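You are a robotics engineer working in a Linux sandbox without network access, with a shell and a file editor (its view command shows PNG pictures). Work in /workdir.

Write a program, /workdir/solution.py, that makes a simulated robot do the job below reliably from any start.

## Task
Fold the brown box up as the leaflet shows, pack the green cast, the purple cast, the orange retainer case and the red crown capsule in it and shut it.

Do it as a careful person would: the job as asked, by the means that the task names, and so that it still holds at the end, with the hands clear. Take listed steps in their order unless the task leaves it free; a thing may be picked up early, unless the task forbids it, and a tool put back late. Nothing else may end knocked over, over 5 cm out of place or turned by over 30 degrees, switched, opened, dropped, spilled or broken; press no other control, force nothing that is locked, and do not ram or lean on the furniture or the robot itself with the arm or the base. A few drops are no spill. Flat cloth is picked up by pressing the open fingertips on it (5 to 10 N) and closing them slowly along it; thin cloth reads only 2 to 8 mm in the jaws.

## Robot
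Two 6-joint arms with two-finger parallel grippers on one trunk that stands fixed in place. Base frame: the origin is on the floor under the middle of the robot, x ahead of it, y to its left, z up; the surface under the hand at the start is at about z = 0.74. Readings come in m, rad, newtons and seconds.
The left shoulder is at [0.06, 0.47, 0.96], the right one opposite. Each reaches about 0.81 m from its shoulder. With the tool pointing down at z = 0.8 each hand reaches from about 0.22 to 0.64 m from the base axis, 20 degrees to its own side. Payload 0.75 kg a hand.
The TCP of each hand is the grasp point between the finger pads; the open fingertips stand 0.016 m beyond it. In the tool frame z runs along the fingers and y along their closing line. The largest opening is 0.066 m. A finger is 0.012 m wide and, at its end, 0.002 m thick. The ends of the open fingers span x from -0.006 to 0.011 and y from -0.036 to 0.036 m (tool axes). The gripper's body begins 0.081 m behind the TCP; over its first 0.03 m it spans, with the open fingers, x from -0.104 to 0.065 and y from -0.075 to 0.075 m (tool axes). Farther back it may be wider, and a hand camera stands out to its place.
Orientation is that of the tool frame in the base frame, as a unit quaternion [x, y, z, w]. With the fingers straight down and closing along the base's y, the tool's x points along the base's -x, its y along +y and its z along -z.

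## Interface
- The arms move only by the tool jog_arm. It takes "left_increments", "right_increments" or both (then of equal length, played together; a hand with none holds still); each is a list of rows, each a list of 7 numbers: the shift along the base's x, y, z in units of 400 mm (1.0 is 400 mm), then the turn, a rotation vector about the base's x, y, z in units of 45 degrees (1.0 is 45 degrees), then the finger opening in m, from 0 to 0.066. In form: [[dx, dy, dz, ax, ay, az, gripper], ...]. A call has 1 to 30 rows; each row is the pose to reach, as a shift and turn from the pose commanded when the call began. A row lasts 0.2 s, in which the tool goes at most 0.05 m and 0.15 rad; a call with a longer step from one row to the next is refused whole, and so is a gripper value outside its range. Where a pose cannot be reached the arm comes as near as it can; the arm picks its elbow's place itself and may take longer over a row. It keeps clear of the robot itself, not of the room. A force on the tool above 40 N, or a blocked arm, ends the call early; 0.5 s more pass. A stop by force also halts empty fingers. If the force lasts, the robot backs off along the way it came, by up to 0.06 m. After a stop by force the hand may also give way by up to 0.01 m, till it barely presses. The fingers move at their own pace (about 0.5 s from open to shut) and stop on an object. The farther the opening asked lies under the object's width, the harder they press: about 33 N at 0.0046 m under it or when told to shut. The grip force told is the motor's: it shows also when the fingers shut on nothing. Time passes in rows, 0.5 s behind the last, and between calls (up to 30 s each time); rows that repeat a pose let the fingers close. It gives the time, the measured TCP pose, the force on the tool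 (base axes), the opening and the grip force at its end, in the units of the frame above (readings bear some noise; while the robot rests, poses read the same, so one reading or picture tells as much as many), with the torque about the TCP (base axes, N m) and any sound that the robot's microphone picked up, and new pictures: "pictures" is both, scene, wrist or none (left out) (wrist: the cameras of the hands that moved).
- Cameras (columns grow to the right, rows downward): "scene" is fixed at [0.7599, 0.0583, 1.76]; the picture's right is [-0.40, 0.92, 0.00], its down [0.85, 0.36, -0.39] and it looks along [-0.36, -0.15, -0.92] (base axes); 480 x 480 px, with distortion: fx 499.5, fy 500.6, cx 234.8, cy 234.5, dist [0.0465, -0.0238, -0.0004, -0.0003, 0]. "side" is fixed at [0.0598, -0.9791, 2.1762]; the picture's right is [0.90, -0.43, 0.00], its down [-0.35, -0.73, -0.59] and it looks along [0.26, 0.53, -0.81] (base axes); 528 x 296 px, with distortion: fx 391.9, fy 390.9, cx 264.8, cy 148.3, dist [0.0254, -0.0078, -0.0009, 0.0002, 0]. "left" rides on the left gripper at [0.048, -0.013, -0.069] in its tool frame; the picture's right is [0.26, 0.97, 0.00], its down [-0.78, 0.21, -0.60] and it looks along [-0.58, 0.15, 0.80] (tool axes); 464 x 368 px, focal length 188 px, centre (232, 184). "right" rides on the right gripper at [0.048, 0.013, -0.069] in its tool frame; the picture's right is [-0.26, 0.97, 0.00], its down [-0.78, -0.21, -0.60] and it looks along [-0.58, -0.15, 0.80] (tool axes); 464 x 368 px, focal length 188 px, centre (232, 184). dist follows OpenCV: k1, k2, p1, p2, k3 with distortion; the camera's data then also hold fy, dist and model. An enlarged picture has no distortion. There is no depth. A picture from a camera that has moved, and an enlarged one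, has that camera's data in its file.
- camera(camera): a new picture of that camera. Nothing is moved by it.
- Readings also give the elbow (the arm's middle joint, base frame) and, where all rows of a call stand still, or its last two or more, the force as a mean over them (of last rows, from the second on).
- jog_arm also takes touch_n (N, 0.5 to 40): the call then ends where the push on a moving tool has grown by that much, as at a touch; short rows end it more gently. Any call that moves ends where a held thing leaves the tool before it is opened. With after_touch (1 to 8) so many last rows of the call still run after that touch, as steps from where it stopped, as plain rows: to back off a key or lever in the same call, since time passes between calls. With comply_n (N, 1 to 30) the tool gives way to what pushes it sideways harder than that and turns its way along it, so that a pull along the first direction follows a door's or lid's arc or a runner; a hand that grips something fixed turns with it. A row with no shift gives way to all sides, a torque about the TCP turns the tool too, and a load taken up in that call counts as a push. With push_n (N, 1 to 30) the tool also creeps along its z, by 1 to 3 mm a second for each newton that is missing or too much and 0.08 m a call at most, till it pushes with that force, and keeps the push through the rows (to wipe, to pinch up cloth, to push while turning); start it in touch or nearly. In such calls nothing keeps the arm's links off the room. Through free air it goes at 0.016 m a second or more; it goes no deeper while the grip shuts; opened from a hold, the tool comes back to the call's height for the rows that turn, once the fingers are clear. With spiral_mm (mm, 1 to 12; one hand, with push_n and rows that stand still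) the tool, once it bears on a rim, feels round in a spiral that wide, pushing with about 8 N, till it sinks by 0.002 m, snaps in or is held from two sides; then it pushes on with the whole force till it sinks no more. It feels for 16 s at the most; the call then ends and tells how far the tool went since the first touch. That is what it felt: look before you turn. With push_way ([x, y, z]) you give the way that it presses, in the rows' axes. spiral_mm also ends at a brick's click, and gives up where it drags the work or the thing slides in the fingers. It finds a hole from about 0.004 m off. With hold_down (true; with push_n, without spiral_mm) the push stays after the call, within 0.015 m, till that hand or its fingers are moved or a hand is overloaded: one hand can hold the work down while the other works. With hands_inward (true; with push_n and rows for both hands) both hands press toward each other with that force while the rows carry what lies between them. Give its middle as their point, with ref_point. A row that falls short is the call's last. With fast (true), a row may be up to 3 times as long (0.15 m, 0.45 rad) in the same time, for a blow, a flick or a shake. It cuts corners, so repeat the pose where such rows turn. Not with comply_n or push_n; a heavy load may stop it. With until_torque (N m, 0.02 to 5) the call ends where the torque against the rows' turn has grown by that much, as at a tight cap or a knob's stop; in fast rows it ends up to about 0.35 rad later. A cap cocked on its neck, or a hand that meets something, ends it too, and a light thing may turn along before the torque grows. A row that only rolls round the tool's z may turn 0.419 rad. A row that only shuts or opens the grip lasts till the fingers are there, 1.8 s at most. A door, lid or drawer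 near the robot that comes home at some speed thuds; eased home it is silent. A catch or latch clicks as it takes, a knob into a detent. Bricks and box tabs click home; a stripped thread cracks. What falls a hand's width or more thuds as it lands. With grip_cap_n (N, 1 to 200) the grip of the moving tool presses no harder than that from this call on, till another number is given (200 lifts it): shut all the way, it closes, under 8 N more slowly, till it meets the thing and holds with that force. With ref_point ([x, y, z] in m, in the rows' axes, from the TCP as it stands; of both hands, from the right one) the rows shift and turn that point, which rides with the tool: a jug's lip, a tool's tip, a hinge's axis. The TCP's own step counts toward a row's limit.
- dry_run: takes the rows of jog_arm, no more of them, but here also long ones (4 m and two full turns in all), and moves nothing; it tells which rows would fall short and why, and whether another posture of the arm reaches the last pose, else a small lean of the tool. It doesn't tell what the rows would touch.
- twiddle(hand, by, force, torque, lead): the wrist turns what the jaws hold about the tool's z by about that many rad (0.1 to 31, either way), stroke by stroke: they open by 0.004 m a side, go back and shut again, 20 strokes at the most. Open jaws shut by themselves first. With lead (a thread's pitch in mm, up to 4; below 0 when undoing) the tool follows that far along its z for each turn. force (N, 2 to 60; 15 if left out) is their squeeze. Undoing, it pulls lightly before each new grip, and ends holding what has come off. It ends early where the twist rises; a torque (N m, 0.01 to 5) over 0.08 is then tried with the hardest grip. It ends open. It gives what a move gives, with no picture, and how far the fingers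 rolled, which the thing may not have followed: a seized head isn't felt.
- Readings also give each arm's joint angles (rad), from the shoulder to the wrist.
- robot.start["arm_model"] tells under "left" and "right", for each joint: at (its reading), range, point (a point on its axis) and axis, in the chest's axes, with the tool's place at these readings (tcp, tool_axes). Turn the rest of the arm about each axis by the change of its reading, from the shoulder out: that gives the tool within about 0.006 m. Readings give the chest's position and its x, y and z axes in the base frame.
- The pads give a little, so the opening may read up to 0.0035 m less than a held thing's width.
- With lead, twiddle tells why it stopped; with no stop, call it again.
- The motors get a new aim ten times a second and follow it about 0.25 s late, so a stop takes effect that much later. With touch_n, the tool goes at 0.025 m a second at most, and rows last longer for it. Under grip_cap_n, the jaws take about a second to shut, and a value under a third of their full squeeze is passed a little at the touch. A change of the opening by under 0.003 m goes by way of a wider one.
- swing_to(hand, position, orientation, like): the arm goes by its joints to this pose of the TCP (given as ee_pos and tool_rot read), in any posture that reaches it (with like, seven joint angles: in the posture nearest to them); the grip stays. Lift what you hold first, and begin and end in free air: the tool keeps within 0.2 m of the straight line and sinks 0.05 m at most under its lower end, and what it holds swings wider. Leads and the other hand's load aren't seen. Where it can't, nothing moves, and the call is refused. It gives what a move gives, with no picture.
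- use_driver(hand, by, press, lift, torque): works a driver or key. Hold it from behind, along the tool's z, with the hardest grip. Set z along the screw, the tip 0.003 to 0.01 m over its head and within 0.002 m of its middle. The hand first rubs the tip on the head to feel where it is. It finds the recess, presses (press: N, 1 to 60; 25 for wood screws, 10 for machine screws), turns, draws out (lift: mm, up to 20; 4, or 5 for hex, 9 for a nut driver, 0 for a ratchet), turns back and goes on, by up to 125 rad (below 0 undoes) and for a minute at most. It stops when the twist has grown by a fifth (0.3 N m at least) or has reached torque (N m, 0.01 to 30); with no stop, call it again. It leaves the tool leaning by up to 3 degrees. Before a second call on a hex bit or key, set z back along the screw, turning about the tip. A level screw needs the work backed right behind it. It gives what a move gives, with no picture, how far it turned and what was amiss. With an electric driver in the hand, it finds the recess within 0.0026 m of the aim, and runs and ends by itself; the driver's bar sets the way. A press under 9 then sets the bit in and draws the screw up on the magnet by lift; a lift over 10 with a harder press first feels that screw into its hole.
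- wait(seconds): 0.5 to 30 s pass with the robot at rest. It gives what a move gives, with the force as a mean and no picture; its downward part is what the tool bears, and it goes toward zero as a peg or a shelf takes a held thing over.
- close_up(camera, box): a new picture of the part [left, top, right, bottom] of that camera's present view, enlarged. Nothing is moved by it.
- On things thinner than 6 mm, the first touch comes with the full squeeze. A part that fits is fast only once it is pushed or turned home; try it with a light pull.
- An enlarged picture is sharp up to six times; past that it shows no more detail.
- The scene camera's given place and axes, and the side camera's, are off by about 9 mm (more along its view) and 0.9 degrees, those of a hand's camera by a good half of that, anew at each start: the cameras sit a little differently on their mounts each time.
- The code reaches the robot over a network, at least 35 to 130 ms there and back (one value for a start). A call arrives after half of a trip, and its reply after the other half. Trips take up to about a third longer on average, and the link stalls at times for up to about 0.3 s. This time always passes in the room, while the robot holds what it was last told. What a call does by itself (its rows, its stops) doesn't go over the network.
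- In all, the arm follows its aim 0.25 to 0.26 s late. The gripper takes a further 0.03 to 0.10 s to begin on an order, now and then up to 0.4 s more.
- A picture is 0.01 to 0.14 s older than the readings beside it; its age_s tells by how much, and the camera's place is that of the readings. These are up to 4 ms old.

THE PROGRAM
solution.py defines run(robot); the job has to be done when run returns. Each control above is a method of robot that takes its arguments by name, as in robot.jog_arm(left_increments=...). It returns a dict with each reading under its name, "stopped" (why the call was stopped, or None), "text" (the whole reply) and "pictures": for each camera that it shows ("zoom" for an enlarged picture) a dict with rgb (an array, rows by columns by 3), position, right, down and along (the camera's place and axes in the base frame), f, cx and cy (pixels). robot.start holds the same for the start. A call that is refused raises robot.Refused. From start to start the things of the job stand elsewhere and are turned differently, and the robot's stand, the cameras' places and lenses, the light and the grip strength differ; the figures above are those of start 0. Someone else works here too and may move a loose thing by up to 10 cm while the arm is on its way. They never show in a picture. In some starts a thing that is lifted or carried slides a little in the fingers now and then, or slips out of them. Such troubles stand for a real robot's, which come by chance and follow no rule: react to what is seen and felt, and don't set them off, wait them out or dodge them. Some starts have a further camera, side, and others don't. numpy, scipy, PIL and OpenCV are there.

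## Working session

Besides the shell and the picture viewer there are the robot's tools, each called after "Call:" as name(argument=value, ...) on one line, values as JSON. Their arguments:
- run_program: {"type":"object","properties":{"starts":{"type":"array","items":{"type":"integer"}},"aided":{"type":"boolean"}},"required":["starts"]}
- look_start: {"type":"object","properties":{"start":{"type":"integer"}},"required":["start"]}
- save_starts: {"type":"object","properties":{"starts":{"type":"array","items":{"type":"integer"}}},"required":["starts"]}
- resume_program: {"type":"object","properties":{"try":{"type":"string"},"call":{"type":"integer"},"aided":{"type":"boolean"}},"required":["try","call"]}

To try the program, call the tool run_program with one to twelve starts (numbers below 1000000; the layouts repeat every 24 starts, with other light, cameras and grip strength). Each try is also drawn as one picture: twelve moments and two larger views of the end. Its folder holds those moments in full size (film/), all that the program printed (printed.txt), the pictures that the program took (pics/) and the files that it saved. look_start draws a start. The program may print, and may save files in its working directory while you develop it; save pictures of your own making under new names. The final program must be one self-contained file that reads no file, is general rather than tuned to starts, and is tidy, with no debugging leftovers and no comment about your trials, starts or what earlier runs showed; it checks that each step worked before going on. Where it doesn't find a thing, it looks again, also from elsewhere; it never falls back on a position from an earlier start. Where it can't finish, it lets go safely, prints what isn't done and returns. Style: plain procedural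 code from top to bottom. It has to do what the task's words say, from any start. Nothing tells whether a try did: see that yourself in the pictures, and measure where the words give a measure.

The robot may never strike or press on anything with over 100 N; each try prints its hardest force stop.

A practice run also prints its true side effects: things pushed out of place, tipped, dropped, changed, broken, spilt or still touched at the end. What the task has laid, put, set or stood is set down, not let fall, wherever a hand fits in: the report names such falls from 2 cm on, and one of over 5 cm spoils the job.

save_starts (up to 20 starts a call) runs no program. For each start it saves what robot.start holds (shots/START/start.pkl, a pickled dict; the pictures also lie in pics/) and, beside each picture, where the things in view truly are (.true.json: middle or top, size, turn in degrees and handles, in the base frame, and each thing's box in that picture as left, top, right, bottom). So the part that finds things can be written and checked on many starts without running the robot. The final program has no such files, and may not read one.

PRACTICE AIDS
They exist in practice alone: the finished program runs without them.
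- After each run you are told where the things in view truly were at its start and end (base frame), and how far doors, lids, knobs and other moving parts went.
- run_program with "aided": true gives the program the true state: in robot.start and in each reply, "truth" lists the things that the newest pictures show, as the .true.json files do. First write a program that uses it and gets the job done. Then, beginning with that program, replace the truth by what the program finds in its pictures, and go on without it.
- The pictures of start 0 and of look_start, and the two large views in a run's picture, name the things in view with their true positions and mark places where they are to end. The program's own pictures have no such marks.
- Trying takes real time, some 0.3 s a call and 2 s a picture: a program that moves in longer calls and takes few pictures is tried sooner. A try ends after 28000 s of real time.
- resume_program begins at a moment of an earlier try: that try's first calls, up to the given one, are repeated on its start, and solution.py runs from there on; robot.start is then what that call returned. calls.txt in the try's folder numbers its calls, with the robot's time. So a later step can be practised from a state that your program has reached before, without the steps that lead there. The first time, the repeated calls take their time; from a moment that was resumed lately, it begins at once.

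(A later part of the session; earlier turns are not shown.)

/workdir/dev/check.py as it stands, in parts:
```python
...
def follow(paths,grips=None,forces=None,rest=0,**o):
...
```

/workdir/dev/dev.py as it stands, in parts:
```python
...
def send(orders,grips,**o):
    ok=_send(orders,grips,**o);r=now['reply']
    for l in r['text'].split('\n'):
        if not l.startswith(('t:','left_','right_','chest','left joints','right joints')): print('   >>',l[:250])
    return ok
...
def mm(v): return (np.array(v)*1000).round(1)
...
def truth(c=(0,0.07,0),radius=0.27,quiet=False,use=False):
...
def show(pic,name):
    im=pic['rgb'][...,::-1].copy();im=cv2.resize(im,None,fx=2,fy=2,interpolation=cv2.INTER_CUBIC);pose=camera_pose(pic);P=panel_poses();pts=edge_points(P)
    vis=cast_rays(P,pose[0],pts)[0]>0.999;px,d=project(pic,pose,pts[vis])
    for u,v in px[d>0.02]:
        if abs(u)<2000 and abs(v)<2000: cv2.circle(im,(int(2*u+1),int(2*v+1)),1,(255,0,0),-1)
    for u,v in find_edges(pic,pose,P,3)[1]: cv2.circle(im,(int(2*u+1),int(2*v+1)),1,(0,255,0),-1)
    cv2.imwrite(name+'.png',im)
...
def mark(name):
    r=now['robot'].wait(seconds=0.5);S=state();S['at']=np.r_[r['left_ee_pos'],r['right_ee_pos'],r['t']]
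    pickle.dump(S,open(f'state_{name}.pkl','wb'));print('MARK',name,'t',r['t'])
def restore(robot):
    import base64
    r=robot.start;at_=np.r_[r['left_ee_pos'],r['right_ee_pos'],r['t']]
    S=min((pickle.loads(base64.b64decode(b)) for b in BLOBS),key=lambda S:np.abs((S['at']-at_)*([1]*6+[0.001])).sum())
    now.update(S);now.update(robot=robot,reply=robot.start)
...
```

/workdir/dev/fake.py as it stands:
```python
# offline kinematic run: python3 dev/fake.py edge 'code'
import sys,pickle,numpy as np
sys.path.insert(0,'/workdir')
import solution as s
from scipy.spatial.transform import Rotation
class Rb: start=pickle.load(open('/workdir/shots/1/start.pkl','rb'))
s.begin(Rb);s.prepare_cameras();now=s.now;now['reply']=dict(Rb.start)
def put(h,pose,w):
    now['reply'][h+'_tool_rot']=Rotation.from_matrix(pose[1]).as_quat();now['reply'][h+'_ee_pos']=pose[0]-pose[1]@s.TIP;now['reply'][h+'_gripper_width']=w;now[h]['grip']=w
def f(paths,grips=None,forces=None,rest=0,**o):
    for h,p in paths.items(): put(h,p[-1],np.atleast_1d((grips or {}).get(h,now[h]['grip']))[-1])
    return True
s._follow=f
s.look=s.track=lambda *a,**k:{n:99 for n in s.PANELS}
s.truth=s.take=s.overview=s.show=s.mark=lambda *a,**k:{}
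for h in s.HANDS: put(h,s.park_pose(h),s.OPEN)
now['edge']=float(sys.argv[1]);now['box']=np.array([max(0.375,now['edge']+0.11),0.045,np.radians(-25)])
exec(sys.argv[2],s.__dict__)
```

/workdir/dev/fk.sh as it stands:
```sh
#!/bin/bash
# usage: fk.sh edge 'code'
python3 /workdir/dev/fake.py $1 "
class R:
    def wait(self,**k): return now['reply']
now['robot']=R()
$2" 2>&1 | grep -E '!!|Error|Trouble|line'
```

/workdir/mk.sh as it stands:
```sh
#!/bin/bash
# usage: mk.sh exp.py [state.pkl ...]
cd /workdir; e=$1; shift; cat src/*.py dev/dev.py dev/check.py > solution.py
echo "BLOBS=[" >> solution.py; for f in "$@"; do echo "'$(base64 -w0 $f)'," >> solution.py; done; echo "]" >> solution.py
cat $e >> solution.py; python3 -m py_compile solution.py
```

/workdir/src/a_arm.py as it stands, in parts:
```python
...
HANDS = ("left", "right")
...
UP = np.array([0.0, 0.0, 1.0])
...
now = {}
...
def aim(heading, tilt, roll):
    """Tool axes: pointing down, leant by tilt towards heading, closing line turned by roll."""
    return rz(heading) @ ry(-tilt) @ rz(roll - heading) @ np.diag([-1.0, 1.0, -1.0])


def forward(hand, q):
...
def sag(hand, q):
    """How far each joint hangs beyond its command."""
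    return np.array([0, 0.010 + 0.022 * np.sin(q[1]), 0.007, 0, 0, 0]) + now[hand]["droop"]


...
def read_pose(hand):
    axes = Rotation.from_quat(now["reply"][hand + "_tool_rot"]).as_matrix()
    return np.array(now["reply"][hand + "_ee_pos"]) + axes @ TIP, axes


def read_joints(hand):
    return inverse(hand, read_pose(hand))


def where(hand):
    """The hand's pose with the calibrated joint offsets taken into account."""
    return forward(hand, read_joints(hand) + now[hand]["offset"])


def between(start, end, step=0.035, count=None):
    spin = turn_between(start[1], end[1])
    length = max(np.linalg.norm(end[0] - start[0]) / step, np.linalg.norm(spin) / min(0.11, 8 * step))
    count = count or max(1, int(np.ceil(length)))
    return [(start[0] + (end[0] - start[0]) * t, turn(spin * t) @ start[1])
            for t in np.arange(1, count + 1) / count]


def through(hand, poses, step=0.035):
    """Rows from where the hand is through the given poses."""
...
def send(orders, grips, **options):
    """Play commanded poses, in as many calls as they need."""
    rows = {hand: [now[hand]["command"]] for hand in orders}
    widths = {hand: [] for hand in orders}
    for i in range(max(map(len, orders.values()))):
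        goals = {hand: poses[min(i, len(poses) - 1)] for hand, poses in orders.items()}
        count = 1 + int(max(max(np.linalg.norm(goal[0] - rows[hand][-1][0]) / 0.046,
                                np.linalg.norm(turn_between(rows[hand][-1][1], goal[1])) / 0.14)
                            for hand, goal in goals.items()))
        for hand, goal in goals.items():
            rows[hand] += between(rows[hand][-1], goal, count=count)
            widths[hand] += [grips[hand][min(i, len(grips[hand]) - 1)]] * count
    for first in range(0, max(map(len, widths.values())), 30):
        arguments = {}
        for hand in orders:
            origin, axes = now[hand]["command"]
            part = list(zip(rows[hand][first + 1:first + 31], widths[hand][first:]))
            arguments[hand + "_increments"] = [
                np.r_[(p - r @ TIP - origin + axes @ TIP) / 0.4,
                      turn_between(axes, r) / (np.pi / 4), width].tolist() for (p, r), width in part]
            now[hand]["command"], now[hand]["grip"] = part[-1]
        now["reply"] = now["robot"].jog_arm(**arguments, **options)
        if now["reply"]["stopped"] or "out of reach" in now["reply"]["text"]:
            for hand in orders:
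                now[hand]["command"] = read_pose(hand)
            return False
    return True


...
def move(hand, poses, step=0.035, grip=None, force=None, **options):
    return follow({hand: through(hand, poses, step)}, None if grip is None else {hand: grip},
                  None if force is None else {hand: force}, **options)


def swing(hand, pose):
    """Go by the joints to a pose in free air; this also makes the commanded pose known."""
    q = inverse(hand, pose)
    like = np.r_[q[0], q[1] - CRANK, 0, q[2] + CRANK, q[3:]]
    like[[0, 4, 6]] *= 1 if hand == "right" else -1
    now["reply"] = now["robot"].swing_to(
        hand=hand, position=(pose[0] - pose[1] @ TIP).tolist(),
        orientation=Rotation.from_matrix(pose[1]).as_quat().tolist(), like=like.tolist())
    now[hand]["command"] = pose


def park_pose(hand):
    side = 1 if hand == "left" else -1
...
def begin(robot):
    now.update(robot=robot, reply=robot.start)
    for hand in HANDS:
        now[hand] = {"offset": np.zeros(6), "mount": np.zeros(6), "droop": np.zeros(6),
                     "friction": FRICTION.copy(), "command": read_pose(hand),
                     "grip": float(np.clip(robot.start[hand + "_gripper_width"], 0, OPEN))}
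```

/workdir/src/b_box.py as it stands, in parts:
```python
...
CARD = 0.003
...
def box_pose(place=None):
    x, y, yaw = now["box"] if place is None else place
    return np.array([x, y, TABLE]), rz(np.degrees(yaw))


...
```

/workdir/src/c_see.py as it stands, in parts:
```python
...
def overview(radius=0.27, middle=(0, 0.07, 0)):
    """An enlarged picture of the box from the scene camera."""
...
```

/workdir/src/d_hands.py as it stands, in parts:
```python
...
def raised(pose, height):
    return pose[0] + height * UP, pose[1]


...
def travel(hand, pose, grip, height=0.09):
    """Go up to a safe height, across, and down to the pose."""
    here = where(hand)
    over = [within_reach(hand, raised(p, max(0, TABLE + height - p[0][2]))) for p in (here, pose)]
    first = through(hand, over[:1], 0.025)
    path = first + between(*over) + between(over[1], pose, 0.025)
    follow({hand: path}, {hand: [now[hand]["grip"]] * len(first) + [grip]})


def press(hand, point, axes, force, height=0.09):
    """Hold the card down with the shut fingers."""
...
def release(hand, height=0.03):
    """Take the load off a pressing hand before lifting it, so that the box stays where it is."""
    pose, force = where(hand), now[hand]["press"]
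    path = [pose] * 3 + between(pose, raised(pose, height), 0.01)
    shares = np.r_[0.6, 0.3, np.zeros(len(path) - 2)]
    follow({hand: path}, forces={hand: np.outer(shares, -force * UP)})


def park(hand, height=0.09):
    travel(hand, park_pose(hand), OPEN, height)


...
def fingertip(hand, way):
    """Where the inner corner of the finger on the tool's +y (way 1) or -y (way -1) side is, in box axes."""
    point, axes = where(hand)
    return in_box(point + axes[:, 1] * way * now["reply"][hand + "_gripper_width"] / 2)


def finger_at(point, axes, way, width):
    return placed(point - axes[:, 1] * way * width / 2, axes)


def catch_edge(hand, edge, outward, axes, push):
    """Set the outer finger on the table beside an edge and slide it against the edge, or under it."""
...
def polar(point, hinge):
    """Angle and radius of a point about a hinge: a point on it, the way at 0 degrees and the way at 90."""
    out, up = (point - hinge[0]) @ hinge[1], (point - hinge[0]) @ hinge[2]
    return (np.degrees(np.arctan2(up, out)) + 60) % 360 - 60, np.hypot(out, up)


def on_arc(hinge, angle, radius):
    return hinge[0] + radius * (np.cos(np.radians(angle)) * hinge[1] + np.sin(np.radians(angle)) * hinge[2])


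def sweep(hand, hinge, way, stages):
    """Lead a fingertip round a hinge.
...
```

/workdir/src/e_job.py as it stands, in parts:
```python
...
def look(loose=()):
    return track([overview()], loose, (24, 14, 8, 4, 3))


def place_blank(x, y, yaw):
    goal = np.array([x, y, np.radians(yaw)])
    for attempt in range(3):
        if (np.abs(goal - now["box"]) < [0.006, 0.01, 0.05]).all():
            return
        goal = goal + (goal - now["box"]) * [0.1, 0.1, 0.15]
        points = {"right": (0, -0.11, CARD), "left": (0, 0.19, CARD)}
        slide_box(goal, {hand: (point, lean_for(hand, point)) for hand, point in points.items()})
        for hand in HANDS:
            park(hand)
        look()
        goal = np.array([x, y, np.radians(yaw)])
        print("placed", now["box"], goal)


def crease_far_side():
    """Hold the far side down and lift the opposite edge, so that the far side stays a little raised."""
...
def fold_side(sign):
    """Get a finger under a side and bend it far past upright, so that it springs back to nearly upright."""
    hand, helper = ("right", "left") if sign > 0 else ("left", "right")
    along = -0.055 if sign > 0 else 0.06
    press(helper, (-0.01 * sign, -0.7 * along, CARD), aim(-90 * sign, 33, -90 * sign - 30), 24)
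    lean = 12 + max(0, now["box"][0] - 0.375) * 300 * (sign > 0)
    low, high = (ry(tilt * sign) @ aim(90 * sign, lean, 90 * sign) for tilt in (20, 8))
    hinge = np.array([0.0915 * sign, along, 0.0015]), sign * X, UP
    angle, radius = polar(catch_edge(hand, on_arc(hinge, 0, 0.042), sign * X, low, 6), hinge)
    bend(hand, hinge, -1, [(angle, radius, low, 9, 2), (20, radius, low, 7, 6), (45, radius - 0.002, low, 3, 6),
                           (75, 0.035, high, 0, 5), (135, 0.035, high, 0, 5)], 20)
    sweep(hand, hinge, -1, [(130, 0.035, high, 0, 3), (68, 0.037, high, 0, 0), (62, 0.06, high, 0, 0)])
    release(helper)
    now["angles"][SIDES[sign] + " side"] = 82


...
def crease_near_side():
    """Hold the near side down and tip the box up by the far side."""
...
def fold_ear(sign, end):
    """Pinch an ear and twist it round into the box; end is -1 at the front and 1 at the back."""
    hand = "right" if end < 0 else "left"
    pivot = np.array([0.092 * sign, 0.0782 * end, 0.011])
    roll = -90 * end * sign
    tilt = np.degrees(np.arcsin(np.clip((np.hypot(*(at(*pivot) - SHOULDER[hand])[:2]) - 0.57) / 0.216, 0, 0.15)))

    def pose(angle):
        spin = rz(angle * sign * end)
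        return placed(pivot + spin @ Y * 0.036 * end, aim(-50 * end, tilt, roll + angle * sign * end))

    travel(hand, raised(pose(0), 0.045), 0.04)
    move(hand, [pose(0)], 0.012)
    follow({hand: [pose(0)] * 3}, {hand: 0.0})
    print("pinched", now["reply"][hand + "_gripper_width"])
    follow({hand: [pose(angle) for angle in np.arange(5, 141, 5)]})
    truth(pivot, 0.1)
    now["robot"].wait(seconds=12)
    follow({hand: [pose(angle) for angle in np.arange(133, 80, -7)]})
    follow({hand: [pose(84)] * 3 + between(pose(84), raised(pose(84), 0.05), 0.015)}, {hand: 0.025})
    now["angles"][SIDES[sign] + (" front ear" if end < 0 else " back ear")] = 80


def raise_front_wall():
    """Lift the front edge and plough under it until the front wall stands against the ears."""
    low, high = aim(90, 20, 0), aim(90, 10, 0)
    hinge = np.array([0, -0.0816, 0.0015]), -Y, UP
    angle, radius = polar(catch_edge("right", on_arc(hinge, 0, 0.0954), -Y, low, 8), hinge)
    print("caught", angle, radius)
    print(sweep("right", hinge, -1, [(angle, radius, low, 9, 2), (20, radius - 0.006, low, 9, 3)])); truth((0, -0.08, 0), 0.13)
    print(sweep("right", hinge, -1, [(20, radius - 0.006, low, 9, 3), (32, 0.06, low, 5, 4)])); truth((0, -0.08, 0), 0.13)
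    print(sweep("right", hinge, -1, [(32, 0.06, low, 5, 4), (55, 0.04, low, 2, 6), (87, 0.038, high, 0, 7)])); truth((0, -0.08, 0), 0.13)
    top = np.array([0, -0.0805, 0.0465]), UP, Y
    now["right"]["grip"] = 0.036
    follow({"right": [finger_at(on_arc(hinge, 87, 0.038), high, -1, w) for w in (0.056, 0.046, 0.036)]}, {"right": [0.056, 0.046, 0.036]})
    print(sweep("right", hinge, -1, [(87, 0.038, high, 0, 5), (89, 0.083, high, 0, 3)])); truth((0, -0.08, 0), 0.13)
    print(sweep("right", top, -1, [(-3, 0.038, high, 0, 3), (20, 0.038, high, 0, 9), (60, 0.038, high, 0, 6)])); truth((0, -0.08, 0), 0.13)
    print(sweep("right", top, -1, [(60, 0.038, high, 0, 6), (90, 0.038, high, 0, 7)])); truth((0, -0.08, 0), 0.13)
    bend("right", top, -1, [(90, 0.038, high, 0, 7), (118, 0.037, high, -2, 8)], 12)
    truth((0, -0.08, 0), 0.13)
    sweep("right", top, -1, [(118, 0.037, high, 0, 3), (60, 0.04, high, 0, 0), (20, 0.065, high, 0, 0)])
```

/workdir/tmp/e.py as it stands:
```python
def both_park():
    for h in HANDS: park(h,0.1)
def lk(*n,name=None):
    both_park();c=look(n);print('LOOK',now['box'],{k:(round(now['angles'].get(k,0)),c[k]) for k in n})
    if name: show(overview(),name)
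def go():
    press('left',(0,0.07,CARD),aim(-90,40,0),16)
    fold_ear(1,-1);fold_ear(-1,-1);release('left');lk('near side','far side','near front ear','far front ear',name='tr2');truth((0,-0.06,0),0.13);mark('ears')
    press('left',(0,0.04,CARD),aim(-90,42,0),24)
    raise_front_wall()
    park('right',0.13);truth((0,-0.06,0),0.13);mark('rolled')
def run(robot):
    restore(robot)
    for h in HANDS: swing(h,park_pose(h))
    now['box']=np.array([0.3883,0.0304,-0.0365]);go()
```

```bash
cd /workdir
python3 - <<'E'
s=open('src/e_job.py').read()
s=s.replace("np.arange(5, 141, 5)","np.arange(5, 111, 5)").replace("seconds=12)\n    follow({hand: [pose(angle) for angle in np.arange(133, 80, -7)]})","seconds=8)\n    follow({hand: [pose(angle) for angle in np.arange(103, 60, -7)]})").replace("pose(84)","pose(63)").replace('else " back ear")] = 80','else " back ear")] = 62')
i=s.index('def raise_front_wall(')
s=s[:i]+'''def raise_front_wall():
    """Lift the front edge and plough under it until the front wall stands against the ears."""
    low, high = aim(90, 20, 0), aim(90, 10, 0)
    hinge = np.array([0, -0.0816, 0.0015]), -Y, UP
    angle, radius = polar(catch_edge("right", on_arc(hinge, 0, 0.0954), -Y, low, 8), hinge)
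    print("caught", angle, radius)
    print(sweep("right", hinge, -1, [(angle, radius, low, 9, 2), (20, radius - 0.006, low, 9, 3), (32, 0.06, low, 5, 4)])); truth((0, -0.08, 0), 0.13)
    print(sweep("right", hinge, -1, [(32, 0.06, low, 5, 4), (55, 0.04, low, 2, 5), (82, 0.038, high, 0, 5)])); truth((0, -0.08, 0), 0.13)
    now["robot"].wait(seconds=4)
    sweep("right", hinge, -1, [(82, 0.038, high, 0, 2), (60, 0.07, high, 0, 0), (52, 0.115, high, 0, 0)])
    truth((0, -0.08, 0), 0.13)


def lead(hand, way, stages, step=0.005):
    """Lead a fingertip along straight lines; a stage is its place, the tool's axes, the opening and the force."""
    path, grips, forces = [], [], []
    for first, second in zip(stages, stages[1:]):
        rows = between((np.array(first[0]), first[1]), (np.array(second[0]), second[1]), step)
        for i, (point, axes) in enumerate(rows):
            t = (i + 1) / len(rows)
            grips.append(first[2] + (second[2] - first[2]) * t)
            path.append(finger_at(point, axes, way, grips[-1]))
            forces.append(box_pose()[1] @ np.add(first[3], np.subtract(second[3], first[3]) * t))
    follow({hand: path}, {hand: grips}, {hand: np.array(forces)})
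    return fingertip(hand, way)


def roll_inner_wall():
    """Push the inner wall over the ears and down, and pinch it against the front wall until its tabs click."""
    stages = [((0, y / 1000, z / 1000), aim(90, tilt, 0), width / 1000, (0, onward, -down))
              for y, z, tilt, width, onward, down in (
                  (-168, 50, 24, 0, 0, 0), (-115, 62, 24, 30, 1, 0), (-88, 82, 24, 44, 3, 0),
                  (-75, 83, 24, 44, 8, 2), (-62, 77, 22, 44, 5, 4), (-52, 66, 20, 44, 2, 6), (-47, 49, 15, 42, 0, 8),
                  (-49, 33, 8, 37, 0, 8), (-58, 21, 3, 26, 0, 6), (-70, 17, 0, 13, 0, 3))]
    travel("right", finger_at(np.array(stages[0][0]), stages[0][1], 1, 0), 0.0, 0.11)
    for a, b in ((0, 3), (2, 5), (4, 6), (5, 7), (6, 8), (7, 9), (8, 10)):
        print(mm(lead("right", 1, stages[a:b])), now["reply"]["right_gripper_width"], now["reply"]["right_force"]); truth((0, -0.08, 0), 0.13)
    follow({"right": [where("right")] * 4}, {"right": 0.0})
    print(now["reply"]["right_gripper_width"]); truth((0, -0.08, 0), 0.13)
    pose = where("right")
    follow({"right": [pose] * 3 + between(pose, raised(pose, 0.06), 0.015)}, {"right": 0.035})
'''
open('src/e_job.py','w').write(s)
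s=open('tmp/e.py').read()
s=s.replace("    raise_front_wall()\n","    raise_front_wall();mark('front');roll_inner_wall()\n")
open('tmp/e.py','w').write(s)
s=open('dev/dev.py').read()
s=s.replace("'chest','left joints'","'stops so far','chest','left joints'")
open('dev/dev.py','w').write(s)
E
./mk.sh tmp/e.py runs/022_start3/state_near.pkl && for x in 0.385; do echo $x; dev/fk.sh 0.27 "now['box']=np.array([$x,0.03,0]);now['angles'].update({'near side':82,'far side':82});go()"; done
```

```text
0.385
  !! right fold_ear<go<<module> reach 0.547 pitch 1.03 roll 0.83 lift 1.12 finger/far front ear -1
  !! right fold_ear<go<<module> reach 0.557 pitch 1.07 roll 1.19 lift 1.16 finger/far front ear -1
  !! right fold_ear<go<<module> reach 0.448 pitch 0.84 roll 2.59 lift 0.83 finger/near front ear 0
  !! right fold_ear<go<<module> reach 0.512 pitch 1.01 roll 2.50 lift 1.00 finger/near front ear -1
```

Call:
resume_program(try="022_start3", call=160, aided=true)

```text
start 3: the program ran to its end; ended at 514 s after 63 calls; force stops 1, the hardest at 40 N; side effects: post box is still touched; picture: runs/024_start3/film.png
truly, at the start (base frame, m): brown box middle [0.308, -0.007, 0.741], turned 0.0 degrees; green cast middle [0.351, -0.233, 0.758], turned -85.0 degrees; brown box inside top [0.308, -0.006, 0.743], turned 0.0 degrees; purple cast middle [0.46, -0.308, 0.758], turned -85.0 degrees; orange retainer case middle [0.454, -0.222, 0.757], turned -85.0 degrees; red crown capsule middle [0.361, -0.322, 0.755], turned -85.0 degrees; brown box left side middle [0.194, -0.006, 0.741], turned to 0.0 degrees (shut 90.0, open 0.0); brown box front wall middle [0.307, -0.112, 0.741], turned to -0.0 degrees (shut 90.0, open 0.0); brown box back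 wall middle [0.309, 0.097, 0.741], turned to -0.0 degrees (shut 90.0, open 0.0); brown box wall top middle [0.307, -0.137, 0.741], turned to -0.0 degrees (shut 90.0, open 0.0); brown box right side middle [0.422, -0.008, 0.741], turned to 0.0 degrees (shut 90.0, open 0.0); brown box left back ear middle [0.195, 0.097, 0.741], turned to 0.0 degrees (shut 90.0, open 0.0); brown box left front ear middle [0.193, -0.113, 0.741], turned to -0.0 degrees (shut 90.0, open 0.0); brown box inner wall middle [0.307, -0.163, 0.741], turned to 0.0 degrees (shut 90.0, open 0.0); brown box right back ear middle [0.423, 0.095, 0.741], turned to 0.0 degrees (shut 90.0, open 0.0); brown box right front ear middle [0.421, -0.115, 0.741], turned to -0.0 degrees (shut 90.0, open 0.0)
truly, at the end (base frame, m): brown box middle [0.394, 0.036, 0.741], turned -1.0 degrees; green cast middle [0.351, -0.233, 0.758], turned -85.0 degrees; brown box inside top [0.394, 0.038, 0.743], turned -1.0 degrees; purple cast middle [0.46, -0.308, 0.758], turned -85.0 degrees; orange retainer case middle [0.454, -0.222, 0.757], turned -85.0 degrees; red crown capsule middle [0.361, -0.322, 0.755], turned -85.0 degrees; brown box back wall middle [0.395, 0.141, 0.742], turned to 0.0 degrees (shut 90.0, open 0.0); brown box right side middle [0.488, 0.035, 0.764], turned to 83.4 degrees (shut 90.0, open 0.0); brown box right back ear middle [0.489, 0.139, 0.764], turned to -0.6 degrees (shut 90.0, open 0.0); brown box left side middle [0.299, 0.037, 0.764], turned to 82.5 degrees (shut 90.0, open 0.0); brown box left back ear middle [0.3, 0.141, 0.764], turned to -0.2 degrees (shut 90.0, open 0.0); brown box front wall middle [0.393, -0.059, 0.76], turned to 53.3 degrees (shut 90.0, open 0.0); brown box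 right front ear middle [0.459, -0.046, 0.767], turned to 82.6 degrees (shut 90.0, open 0.0); brown box left front ear middle [0.326, -0.045, 0.768], turned to 81.9 degrees (shut 90.0, open 0.0); brown box lid middle [0.396, 0.24, 0.742], turned to -0.0 degrees (shut 90.0, open 0.0); brown box wall top middle [0.392, -0.072, 0.781], turned to 36.0 degrees (shut 90.0, open 0.0)
truly, parts that move: brown box left side turns from 90 (shut) to 0 (open) degrees: 0 at the start, 0 to 89.7 on the way, 82.5 at the end; brown box front wall turns from 90 (shut) to 0 (open) degrees: -0 at the start, -0 to 96.4 on the way, 53.3 at the end; brown box back wall turns from 90 (shut) to 0 (open) degrees: -0 at the start, -0 to 0.3 on the way, 0 at the end; brown box wall top turns from 90 (shut) to 0 (open) degrees: -0 at the start, -0 to 66 on the way, 36 at the end; brown box right side turns from 90 (shut) to 0 (open) degrees: 0 at the start, 0 to 92.9 on the way, 83.4 at the end; brown box left back ear turns from 90 (shut) to 0 (open) degrees: 0 at the start, -0.2 to 0 on the way, -0.2 at the end; brown box left front ear turns from 90 (shut) to 0 (open) degrees: -0 at the start, -0.3 to 122.6 on the way, 81.9 at the end; brown box inner wall turns from 90 (shut) to 0 (open) degrees: 0 at the start, 0 to 20.5 on the way, 7.7 at the end
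  !! right fold_ear<go<run reach 0.546 pitch 1.03 roll 0.80 lift 1.12 finger/far front ear -1
pinched 0.002
  !! right fold_ear<go<run reach 0.558 pitch 1.08 roll 1.23 lift 1.16 finger/far front ear -0
      T ([0.391, 0.033, 0.741], -2.0, 0) ffe=109 fs=86 ns=82
  !! right fold_ear<go<run reach 0.451 pitch 0.85 roll 2.64 lift 0.83 finger/near front ear -1
pinched 0.002
  !! right fold_ear<go<run reach 0.515 pitch 1.02 roll 2.54 lift 1.01 finger/near front ear -1
      T ([0.391, 0.033, 0.742], -2.0, 0) nfe=109 ns=90 fs=84
LOOK [ 0.3887  0.0309 -0.0329] {'near side': (83, 69), 'far side': (83, 39), 'near front ear': (62, 0), 'far front ear': (61, 4)}
      T ([0.391, 0.033, 0.742], -2.0, 0) 
MARK ears t 459.6
caught -0.7659725608868726 0.09380291104652508
(np.float64(39.634775095473756), np.float64(0.05908115591644803))
      T ([0.392, 0.035, 0.741], -1.0, 0) iw=9 wt=16 fw=37 ffe=66 nfe=66 fs=74 ns=73
(np.float64(88.38163174127294), np.float64(0.04427517394545977))
      T ([0.392, 0.035, 0.741], -1.0, 0) wt=6 fw=89 ffe=89 nfe=89 fs=71 ns=70
      T ([0.392, 0.035, 0.741], -1.0, 0) wt=6 fw=48 fs=71 ns=70 nfe=70 ffe=71
MARK front t 489.3
[  0.1 -84.1  85.5] 0.0464 [-6.8, -8.8, 1.7]
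      T ([0.392, 0.035, 0.741], -1.0, 0) iw=3 wt=8 fw=86 ffe=88 nfe=88 fs=70 ns=70
[ -2.3 -58.4  78.8] 0.0445 [-7.6, -9.9, 5.5]
      T ([0.392, 0.035, 0.741], -1.0, 0) iw=11 wt=18 fw=95 nfe=106 ffe=106 fs=71 ns=70
[ -1.4 -49.7  66.4] 0.0449 [-7.9, -9.1, 7.0]
      T ([0.392, 0.035, 0.741], -1.0, 0) wt=37 iw=13 fw=96 ffe=112 nfe=112 fs=71 ns=71
[ -1.2 -45.8  56.8] 0.0425 [-10.2, -13.2, 18.4]
      T ([0.392, 0.035, 0.741], -1.0, 0) wt=52 iw=17 fw=96 nfe=120 ffe=121 fs=76 ns=76
   >> stopped in row 4 (right hand): the force on the tool passed its limit at 40 N (the readings are from after the stop); the commanded pose is now the measured one
[ -0.9 -44.9  55.1] 0.0394 [4.5, 3.1, 7.7]
      T ([0.393, 0.035, 0.741], -1.0, 0) wt=55 iw=19 fw=96 nfe=123 ffe=125 fs=78 ns=78
[  0.6 -44.3  54.1] 0.0254 [-15.0, -16.8, 23.6]
      T ([0.393, 0.036, 0.741], -1.0, 0) iw=20 wt=57 fw=95 nfe=120 ffe=122 fs=79 ns=80
[  0.3 -45.9  52.8] 0.0144 [-8.1, -2.4, 17.8]
      T ([0.394, 0.036, 0.741], -1.0, 0) iw=20 wt=60 fw=94 nfe=120 ffe=121 fs=81 ns=81
0.0
      T ([0.394, 0.036, 0.741], -1.0, 0) iw=13 wt=66 fw=91 ffe=94 nfe=94 fs=87 ns=87
      T ([0.394, 0.036, 0.741], -1.0, 0) fs=84 ns=82 fw=53 ffe=83 nfe=82 wt=36
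MARK rolled t 513.9
```

```bash
cd /workdir
python3 - <<'E'
s=open('src/e_job.py').read()
s=s.replace("np.arange(5, 111, 5)","np.arange(5, 141, 5)").replace("seconds=8)\n    follow({hand: [pose(angle) for angle in np.arange(103, 60, -7)]})","seconds=15)\n    follow({hand: [pose(angle) for angle in np.arange(133, 80, -7)]})").replace("pose(63)","pose(84)").replace('else " back ear")] = 62','else " back ear")] = 84')
i=s.index('    stages = [((0, y / 1000')
j=s.index('    travel("right", finger_at(np.array(stages[0][0])')
s=s[:i]+'''    stages = [((0, y / 1000, z / 1000), aim(90, tilt, 0), width / 1000, (0, onward, -down))
              for y, z, tilt, width, onward, down in (
                  (-125, 73, 24, 30, 0, 0), (-99, 72, 24, 40, 0, 0), (-73, 69, 24, 44, 2, 2), (-54, 58, 20, 42, 1, 5),
                  (-50, 44, 15, 39, 0, 8), (-52, 32, 8, 34, 0, 8), (-59, 22, 3, 25, 0, 6), (-70, 18, 0, 13, 0, 3))]
'''+s[j:]
s=s.replace("((0, 3), (2, 5), (4, 6), (5, 7), (6, 8), (7, 9), (8, 10))","((0, 3), (2, 4), (3, 5), (4, 6), (5, 7), (6, 8))")
s=s.replace("stages[0][1], 1, 0), 0.0, 0.11)","stages[0][1], 1, 0.03), 0.03, 0.12)")
open('src/e_job.py','w').write(s)
E
cat > tmp/e.py <<'E'
def both_park():
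    for h in HANDS: park(h,0.1)
def lk(*n,name=None):
    both_park();c=look(n);print('LOOK',now['box'],{k:(round(now['angles'].get(k,0)),c[k]) for k in n})
    if name: show(overview(),name)
def go():
    roll_inner_wall();truth((0,-0.06,0),0.13)
    release('left');lk(name='tr');truth((0,-0.06,0),0.13);mark('locked')
def run(robot):
    restore(robot);now['box']=np.array([0.390,0.033,-0.025]);go()
E
./mk.sh tmp/e.py runs/023_start3/state_rolled.pkl; tail -2 runs/023_start3/calls.txt
```

```text
217 527.4 s close_up
218 528.5 s wait
```

Call:
resume_program(try="023_start3", call=218, aided=true)

```text
start 3: the program ran to its end; ended at 559 s after 24 calls; force stops 1, the hardest at 43 N; side effects: none; picture: runs/025_start3/film.png
truly, at the start (base frame, m): brown box middle [0.308, -0.007, 0.741], turned 0.0 degrees; green cast middle [0.351, -0.233, 0.758], turned -85.0 degrees; brown box inside top [0.308, -0.006, 0.743], turned 0.0 degrees; purple cast middle [0.46, -0.308, 0.758], turned -85.0 degrees; orange retainer case middle [0.454, -0.222, 0.757], turned -85.0 degrees; red crown capsule middle [0.361, -0.322, 0.755], turned -85.0 degrees; brown box left side middle [0.194, -0.006, 0.741], turned to 0.0 degrees (shut 90.0, open 0.0); brown box front wall middle [0.307, -0.112, 0.741], turned to -0.0 degrees (shut 90.0, open 0.0); brown box back wall middle [0.309, 0.097, 0.741], turned to -0.0 degrees (shut 90.0, open 0.0); brown box wall top middle [0.307, -0.137, 0.741], turned to -0.0 degrees (shut 90.0, open 0.0); brown box right side middle [0.422, -0.008, 0.741], turned to 0.0 degrees (shut 90.0, open 0.0); brown box left back ear middle [0.195, 0.097, 0.741], turned to 0.0 degrees (shut 90.0, open 0.0); brown box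 left front ear middle [0.193, -0.113, 0.741], turned to -0.0 degrees (shut 90.0, open 0.0); brown box inner wall middle [0.307, -0.163, 0.741], turned to 0.0 degrees (shut 90.0, open 0.0); brown box right back ear middle [0.423, 0.095, 0.741], turned to 0.0 degrees (shut 90.0, open 0.0); brown box right front ear middle [0.421, -0.115, 0.741], turned to -0.0 degrees (shut 90.0, open 0.0)
truly, at the end (base frame, m): brown box middle [0.392, 0.035, 0.741], turned -1.0 degrees; green cast middle [0.351, -0.233, 0.758], turned -85.0 degrees; brown box inside top [0.393, 0.036, 0.743], turned -1.0 degrees; purple cast middle [0.46, -0.308, 0.758], turned -85.0 degrees; orange retainer case middle [0.454, -0.222, 0.757], turned -85.0 degrees; red crown capsule middle [0.361, -0.322, 0.755], turned -85.0 degrees; teal t-shirt middle [0.336, -0.55, 0.785], its own corners (two of the hem, then the upper outer ends) [[0.38, -0.414, 0.746], [0.354, -0.55, 0.745], [0.259, -0.464, 0.747], [0.415, -0.48, 0.745]], the middle of its top edge [0.327, -0.69, 0.753], 13% lying open; folded teal t-shirt middle [0.398, 0.506, 0.769], turned -90.0 degrees; folded teal t-shirt middle [0.407, 0.507, 0.749], turned -91.0 degrees; brown box lid flap middle [0.398, 0.332, 0.742], turned to 0.4 degrees (shut 90.0, open 0.0); dispatch tray middle [0.406, -0.271, 0.746], turned -85.0 degrees; brown box left lid wing middle [0.292, 0.243, 0.742], turned to 1.1 degrees (shut 90.0, open 0.0); grey laundry basket middle [0.465, -0.55, 0.765], turned -90.0 degrees; brown box lid middle [0.396, 0.238, 0.742], turned to -0.0 degrees (shut 90.0, open 0.0); brown box left back ear middle [0.3, 0.14, 0.764], turned to -0.2 degrees (shut 90.0, open 0.0); brown box right lid wing middle [0.501, 0.239, 0.742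], turned to 1.0 degrees (shut 90.0, open 0.0)
truly, parts that move: brown box left side turns from 90 (shut) to 0 (open) degrees: 0 at the start, 0 to 92.1 on the way, 83 at the end; brown box front wall turns from 90 (shut) to 0 (open) degrees: -0 at the start, -0 to 94.7 on the way, 51.8 at the end; brown box back wall turns from 90 (shut) to 0 (open) degrees: -0 at the start, -0 to 0.2 on the way, 0 at the end; brown box wall top turns from 90 (shut) to 0 (open) degrees: -0 at the start, -0 to 63.3 on the way, 33.8 at the end; brown box right side turns from 90 (shut) to 0 (open) degrees: 0 at the start, 0 to 92.8 on the way, 84 at the end; brown box left back ear turns from 90 (shut) to 0 (open) degrees: 0 at the start, -0.2 to 0 on the way, -0.2 at the end; brown box left front ear turns from 90 (shut) to 0 (open) degrees: -0 at the start, -0.3 to 140.2 on the way, 83.5 at the end; brown box inner wall turns from 90 (shut) to 0 (open) degrees: 0 at the start, 0 to 65.8 on the way, 36.8 at the end
[  1.6 -67.5  81.7] 0.0441 [-8.0, -7.9, 1.4]
      T ([0.392, 0.035, 0.741], -1.0, 0) iw=37 wt=29 fw=52 ffe=83 nfe=84 fs=84 ns=83
[  2.4 -50.7  67.7] 0.0421 [-7.6, -8.8, 5.3]
      T ([0.392, 0.035, 0.741], -1.0, 0) iw=54 wt=49 fw=57 ffe=84 nfe=84 fs=84 ns=83
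[  2.7 -43.9  61.8] 0.0394 [-8.3, -8.6, 16.1]
      T ([0.392, 0.035, 0.741], -1.0, 0) iw=56 wt=54 fw=65 ffe=90 nfe=92 fs=84 ns=84
[  2.9 -46.6  52.7] 0.0339 [-10.6, -13.3, 19.3]
      T ([0.392, 0.035, 0.741], -1.0, 0) iw=60 wt=61 fw=66 ffe=92 nfe=93 fs=90 ns=90
[  2.6 -48.8  48.7] 0.0254 [-9.8, -12.6, 18.2]
      T ([0.392, 0.035, 0.741], -1.0, 0) iw=60 wt=62 fw=73 ffe=97 nfe=98 fs=92 ns=92
[  2.8 -56.4  44.9] 0.0129 [-8.4, -8.0, 14.9]
      T ([0.392, 0.035, 0.741], -1.0, 0) iw=60 wt=63 fw=80 ffe=89 nfe=97 fs=89 ns=92
0.0
      T ([0.392, 0.035, 0.741], -1.0, 0) iw=53 wt=55 fw=86 ffe=89 nfe=89 fs=86 ns=85
      T ([0.392, 0.035, 0.741], -1.0, 0) iw=37 fs=84 ns=83 wt=34 fw=52 ffe=83 nfe=84
LOOK [ 0.3899  0.0323 -0.0229] {}
      T ([0.392, 0.035, 0.741], -1.0, 0) 
MARK locked t 558.6
```

```bash
cd /workdir
python3 - <<'E'
s=open('src/a_arm.py').read()
s=s.replace('''                now[hand]["command"] = read_pose(hand)
            return False''','''                now[hand].update(command=read_pose(hand), sure=False)
            return False''')
s=s.replace('''    now[hand]["command"] = pose


def park_pose''','''    now[hand].update(command=pose, sure=True)


def park_pose''')
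s=s.replace('"command": read_pose(hand),\n','"command": read_pose(hand), "sure": False,\n')
open('src/a_arm.py','w').write(s)
s=open('src/d_hands.py').read()
s=s.replace('''    first = through(hand, over[:1], 0.025)
''','''    if not now[hand].get("sure", True):
        move(hand, over[:1], 0.025)
        swing(hand, read_pose(hand))
    first = through(hand, over[:1], 0.025)
''')
open('src/d_hands.py','w').write(s)
s=open('src/e_job.py').read()
i=s.index('    stages = [((0, y / 1000')
j=s.index('    travel("right", finger_at(np.array(stages[0][0])')
s=s[:i]+'''    stages = [((0, y / 1000, z / 1000), aim(90, tilt, 0), width / 1000, (0, onward, -down))
              for y, z, tilt, width, onward, down in (
                  (-168, 52, 24, 0, 0, 0), (-120, 66, 24, 30, 0, 0), (-92, 88, 24, 56, 1, 0),
                  (-77, 87, 24, 56, 5, 4), (-65, 79, 24, 56, 3, 8), (-54, 63, 24, 56, 0, 7), (-53, 62, 24, 38, 1, 6),
                  (-51, 47, 14, 37, 0, 8), (-53, 33, 8, 33, 0, 8), (-60, 23, 3, 25, 0, 6), (-70, 18, 0, 13, 0, 3))]
'''+s[j:]
s=s.replace("((0, 3), (2, 4), (3, 5), (4, 6), (5, 7), (6, 8))","((0, 3), (2, 4), (3, 5), (4, 6), (5, 7), (6, 8), (7, 9), (8, 10), (9, 11))")
s=s.replace("stages[0][1], 1, 0.03), 0.03, 0.12)","stages[0][1], 1, 0.0), 0.0, 0.11)")
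s=s.replace("(55, 0.04, low, 2, 5), (82, 0.038, high, 0, 5)]","(55, 0.04, low, 2, 5), (76, 0.038, high, 0, 4)]").replace("[(82, 0.038, high, 0, 2)","[(76, 0.038, high, 0, 2)")
open('src/e_job.py','w').write(s)
E
cat > tmp/e.py <<'E'
def both_park():
    for h in HANDS: park(h,0.1)
def lk(*n,name=None):
    both_park();c=look(n);print('LOOK',now['box'],{k:(round(now['angles'].get(k,0)),c[k]) for k in n})
    if name: show(overview(),name)
def go():
    press('left',(0,0.04,CARD),aim(-90,42,0),24)
    raise_front_wall();mark('front')
    roll_inner_wall();truth((0,-0.06,0),0.13)
    release('left');lk(name='tr');truth((0,-0.06,0),0.13);mark('locked')
def run(robot):
    restore(robot);go()
E
./mk.sh tmp/e.py runs/023_start3/state_ears.pkl; grep "470.1" runs/023_start3/calls.txt
```

```text
188 470.1 s wait
```

Call:
resume_program(try="023_start3", call=188, aided=true)

```text
start 3: the program ran to its end; ended at 534 s after 46 calls; force stops 1, the hardest at 40 N; side effects: none; picture: runs/026_start3/film.png
truly, at the start (base frame, m): brown box middle [0.308, -0.007, 0.741], turned 0.0 degrees; green cast middle [0.351, -0.233, 0.758], turned -85.0 degrees; brown box inside top [0.308, -0.006, 0.743], turned 0.0 degrees; purple cast middle [0.46, -0.308, 0.758], turned -85.0 degrees; orange retainer case middle [0.454, -0.222, 0.757], turned -85.0 degrees; red crown capsule middle [0.361, -0.322, 0.755], turned -85.0 degrees; brown box left side middle [0.194, -0.006, 0.741], turned to 0.0 degrees (shut 90.0, open 0.0); brown box front wall middle [0.307, -0.112, 0.741], turned to -0.0 degrees (shut 90.0, open 0.0); brown box back wall middle [0.309, 0.097, 0.741], turned to -0.0 degrees (shut 90.0, open 0.0); brown box wall top middle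 [0.307, -0.137, 0.741], turned to -0.0 degrees (shut 90.0, open 0.0); brown box right side middle [0.422, -0.008, 0.741], turned to 0.0 degrees (shut 90.0, open 0.0); brown box left back ear middle [0.195, 0.097, 0.741], turned to 0.0 degrees (shut 90.0, open 0.0); brown box left front ear middle [0.193, -0.113, 0.741], turned to -0.0 degrees (shut 90.0, open 0.0); brown box inner wall middle [0.307, -0.163, 0.741], turned to 0.0 degrees (shut 90.0, open 0.0); brown box right back ear middle [0.423, 0.095, 0.741], turned to 0.0 degrees (shut 90.0, open 0.0); brown box right front ear middle [0.421, -0.115, 0.741], turned to -0.0 degrees (shut 90.0, open 0.0)
truly, at the end (base frame, m): brown box middle [0.394, 0.037, 0.742], turned -1.0 degrees; green cast middle [0.351, -0.233, 0.758], turned -85.0 degrees; brown box inside top [0.394, 0.039, 0.743], turned -1.0 degrees; purple cast middle [0.46, -0.308, 0.758], turned -85.0 degrees; orange retainer case middle [0.454, -0.222, 0.757], turned -85.0 degrees; red crown capsule middle [0.361, -0.322, 0.755], turned -85.0 degrees; teal t-shirt middle [0.336, -0.55, 0.785], its own corners (two of the hem, then the upper outer ends) [[0.38, -0.414, 0.746], [0.354, -0.55, 0.745], [0.259, -0.464, 0.747], [0.415, -0.48, 0.745]], the middle of its top edge [0.327, -0.69, 0.753], 13% lying open; folded teal t-shirt middle [0.398, 0.506, 0.769], turned -90.0 degrees; dispatch tray middle [0.406, -0.271, 0.746], turned -85.0 degrees; folded teal t-shirt middle [0.407, 0.507, 0.749], turned -91.0 degrees; brown box lid flap middle [0.398, 0.335, 0.742], turned to 0.4 degrees (shut 90.0, open 0.0); brown box left lid wing middle [0.293, 0.245, 0.742], turned to 1.2 degrees (shut 90.0, open 0.0); grey laundry basket middle [0.465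, -0.55, 0.765], turned -90.0 degrees; brown box lid middle [0.397, 0.24, 0.741], turned to 0.0 degrees (shut 90.0, open 0.0); brown box left back ear middle [0.301, 0.142, 0.764], turned to -0.2 degrees (shut 90.0, open 0.0); brown box right lid wing middle [0.501, 0.242, 0.742], turned to 1.0 degrees (shut 90.0, open 0.0)
truly, parts that move: brown box left side turns from 90 (shut) to 0 (open) degrees: 0 at the start, 0 to 90.5 on the way, 83 at the end; brown box front wall turns from 90 (shut) to 0 (open) degrees: -0 at the start, -0 to 92.6 on the way, 52.5 at the end; brown box back wall turns from 90 (shut) to 0 (open) degrees: -0 at the start, -0 to 0.2 on the way, -0 at the end; brown box wall top turns from 90 (shut) to 0 (open) degrees: -0 at the start, -0 to 63.8 on the way, 33.5 at the end; brown box right side turns from 90 (shut) to 0 (open) degrees: 0 at the start, 0 to 92.8 on the way, 84 at the end; brown box left back ear turns from 90 (shut) to 0 (open) degrees: 0 at the start, -0.2 to 0 on the way, -0.2 at the end; brown box left front ear turns from 90 (shut) to 0 (open) degrees: -0 at the start, -0.3 to 140.2 on the way, 83.5 at the end; brown box inner wall turns from 90 (shut) to 0 (open) degrees: 0 at the start, 0 to 118.9 on the way, 61.4 at the end
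caught -0.7704680592174498 0.0942484742251521
(np.float64(39.592786127796614), np.float64(0.0588995220492712))
      T ([0.391, 0.034, 0.741], -1.0, 0) iw=8 wt=16 fw=37 ffe=83 nfe=84 fs=84 ns=83
(np.float64(83.05843801380695), np.float64(0.044143288173369))
      T ([0.391, 0.034, 0.741], -1.0, 0) iw=2 wt=7 fw=84 ffe=88 nfe=88 fs=82 ns=82
      T ([0.391, 0.034, 0.741], -1.0, 0) wt=7 fw=46 fs=82 ns=82 ffe=83 nfe=84
MARK front t 499.5
[  0.3 -92.   88.3] 0.0562 [-1.0, -1.5, -6.8]
      T ([0.391, 0.034, 0.741], -1.0, 0) iw=3 wt=8 fw=80 ffe=87 nfe=87 fs=81 ns=81
[ -2.2 -76.4  84.4] 0.0562 [-7.2, -8.8, 2.3]
      T ([0.391, 0.034, 0.741], -1.0, 0) iw=4 wt=10 fw=90 nfe=90 ffe=90 fs=81 ns=81
[ -2.1 -67.1  71.6] 0.0562 [-7.4, -10.7, 7.2]
      T ([0.391, 0.034, 0.741], -1.0, 0) wt=20 iw=10 fw=93 nfe=105 ffe=106 fs=81 ns=80
[ -2.2 -55.   59.4] 0.0566 [-5.8, -6.6, 8.7]
      T ([0.391, 0.034, 0.741], -1.0, 0) wt=52 iw=12 fw=92 nfe=104 ffe=105 fs=81 ns=80
[ -2.1 -55.6  56.7] 0.0374 [-7.2, -10.2, 7.7]
      T ([0.391, 0.034, 0.741], -1.0, 0) wt=59 iw=10 fw=92 ffe=104 nfe=105 fs=82 ns=82
[ -1.8 -54.4  51. ] 0.0367 [-13.1, -17.7, 19.1]
      T ([0.391, 0.035, 0.741], -1.0, 0) wt=51 iw=37 fw=92 ffe=104 nfe=104 fs=82 ns=82
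   >> stopped in row 3 (right hand): the force on the tool passed its limit at 40 N (the readings are from after the stop); the commanded pose is now the measured one
[ -0.2 -51.3  49.7] 0.0351 [3.8, 3.6, 3.9]
      T ([0.391, 0.035, 0.741], -1.0, 0) wt=57 iw=34 fw=92 ffe=104 nfe=104 fs=84 ns=84
[  0.7 -56.2  36.1] 0.0257 [-8.9, -11.8, 11.6]
      T ([0.391, 0.035, 0.741], -1.0, 0) wt=64 iw=64 fw=91 ffe=94 nfe=94 fs=86 ns=86
   >> stopped in row 3 (right hand): the held thing left the tool; the commanded pose is now the measured one
[  2.2 -64.7  31.7] 0.0168 [4.2, 5.4, 4.7]
      T ([0.393, 0.037, 0.741], -1.0, 0) wt=61 iw=96 fw=88 ffe=90 nfe=90 fs=87 ns=87
0.0082
      T ([0.393, 0.037, 0.742], -1.0, 0) wt=60 iw=119 fw=90 ffe=90 nfe=90 fs=88 ns=88
      T ([0.394, 0.037, 0.742], -1.0, 0) iw=61 wt=34 fw=52 fs=84 ns=83 ffe=83 nfe=84
LOOK [ 0.3914  0.0349 -0.0173] {}
      T ([0.394, 0.037, 0.742], -1.0, 0) 
MARK locked t 534.4
```

```bash
cd /workdir
python3 - <<'E'
s=open('src/a_arm.py').read()
s=s.replace('''            for hand in orders:
                now[hand].update(command=read_pose(hand), sure=False)''','''            share = 1 if "force" in str(now["reply"]["stopped"]) else 0.4
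            for hand in orders:
                q = read_joints(hand)
                now[hand].update(command=forward(hand, q - share * sag(hand, q)), sure=False)''')
open('src/a_arm.py','w').write(s)
s=open('src/e_job.py').read()
s=s.replace('''(75, 0.035, high, 0, 5), (135, 0.035, high, 0, 5)], 20)
    sweep(hand, hinge, -1, [(130, 0.035, high, 0, 3), (68, 0.037, high, 0, 0), (62, 0.06, high, 0, 0)])''','''(75, 0.035, high, 0, 5), (130, 0.035, high, 0, 5), (147, 0.035, high, 0, 9)], 14)
    sweep(hand, hinge, -1, [(142, 0.035, high, 0, 4), (76, 0.037, high, 0, 0), (68, 0.06, high, 0, 0)])''')
s=s.replace('" side"] = 82','" side"] = 89')
i=s.index('    stages = [((0, y / 1000')
j=s.index('    travel("right", finger_at(np.array(stages[0][0])')
s=s[:i]+'''    stages = [((0, y / 1000, z / 1000), aim(90, tilt, 0), width / 1000, (0, onward, -down))
              for y, z, tilt, width, onward, down in (
                  (-168, 52, 24, 0, 0, 0), (-120, 66, 24, 30, 0, 0), (-92, 88, 24, 56, 1, 0),
                  (-75, 87, 24, 56, 6, 3), (-61, 79, 24, 56, 4, 6), (-50, 64, 24, 56, 1, 7), (-48, 55, 22, 42, 0, 7),
                  (-48, 44, 14, 39, 0, 10), (-51, 32, 8, 34, 0, 9), (-59, 23, 3, 25, 0, 6), (-70, 18, 0, 13, 0, 3))]
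'''+s[j:]
s=s.replace("< [0.006, 0.01, 0.05]","< [0.008, 0.01, 0.07]")
open('src/e_job.py','w').write(s)
E
cat > tmp/e.py <<'E'
def both_park():
    for h in HANDS: park(h,0.1)
def lk(*n,name=None):
    both_park();c=look(n);print('LOOK',now['box'],{k:(round(now['angles'].get(k,0)),c[k]) for k in n})
    if name: show(overview(),name)
def go():
    crease_far_side();lk('far side')
    fold_side(1);lk('far side');mark('far')
    crease_near_side();lk('far side')
    fold_side(-1);lk('near side','far side',name='tr1');truth();mark('near')
    place_blank(max(0.385,now['edge']+0.075),0.03,0);mark('p2')
    press('left',(0,0.07,CARD),aim(-90,40,0),16)
    fold_ear(1,-1);fold_ear(-1,-1);release('left');lk('near side','far side',name='tr2');truth((0,-0.06,0),0.13);mark('ears')
    press('left',(0,0.04,CARD),aim(-90,42,0),24)
    raise_front_wall();mark('front')
    roll_inner_wall();truth((0,-0.06,0),0.13)
    release('left');lk(name='tr');truth((0,-0.06,0),0.13);mark('locked')
def run(robot):
    restore(robot);go()
E
./mk.sh tmp/e.py runs/020_start3/state_placed.pkl && dev/fk.sh 0.27 "go()"
```

```text
  File "/workdir/dev/fake.py", line 18, in <module>
  File "<string>", line 5, in <module>
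  File "/workdir/solution.py", line 972, in go
  File "/workdir/solution.py", line 765, in crease_far_side
  File "/workdir/solution.py", line 576, in press
  File "/workdir/solution.py", line 567, in travel
  File "/workdir/solution.py", line 201, in swing
AttributeError: 'R' object has no attribute 'swing_to'
```

```bash
cd /workdir && sed -i 's/^s._follow=f/s._follow=f\nfor h in s.HANDS: now[h]["sure"]=True/' dev/fake.py && dev/fk.sh 0.27 "go()"
```

```text
  !! right rock_box<crease_near_side<go reach 0.570 pitch 0.97 roll 0.35 lift 1.21 finger/far side 2
  !! right fold_ear<go<<module> reach 0.549 pitch 1.00 roll 0.92 lift 1.13 finger/far front ear -1
  !! right fold_ear<go<<module> reach 0.572 pitch 1.10 roll 1.64 lift 1.23 finger/far side 1 finger/far front ear -1
  !! right fold_ear<go<<module> reach 0.446 pitch 0.83 roll 2.50 lift 0.82 finger/near front ear 1
  !! right fold_ear<go<<module> reach 0.517 pitch 1.03 roll 2.41 lift 1.02 finger/near side -1 finger/near front ear -1
  !! right fold_ear<go<<module> reach 0.516 pitch 1.03 roll 1.02 lift 1.01 finger/near side 1
```

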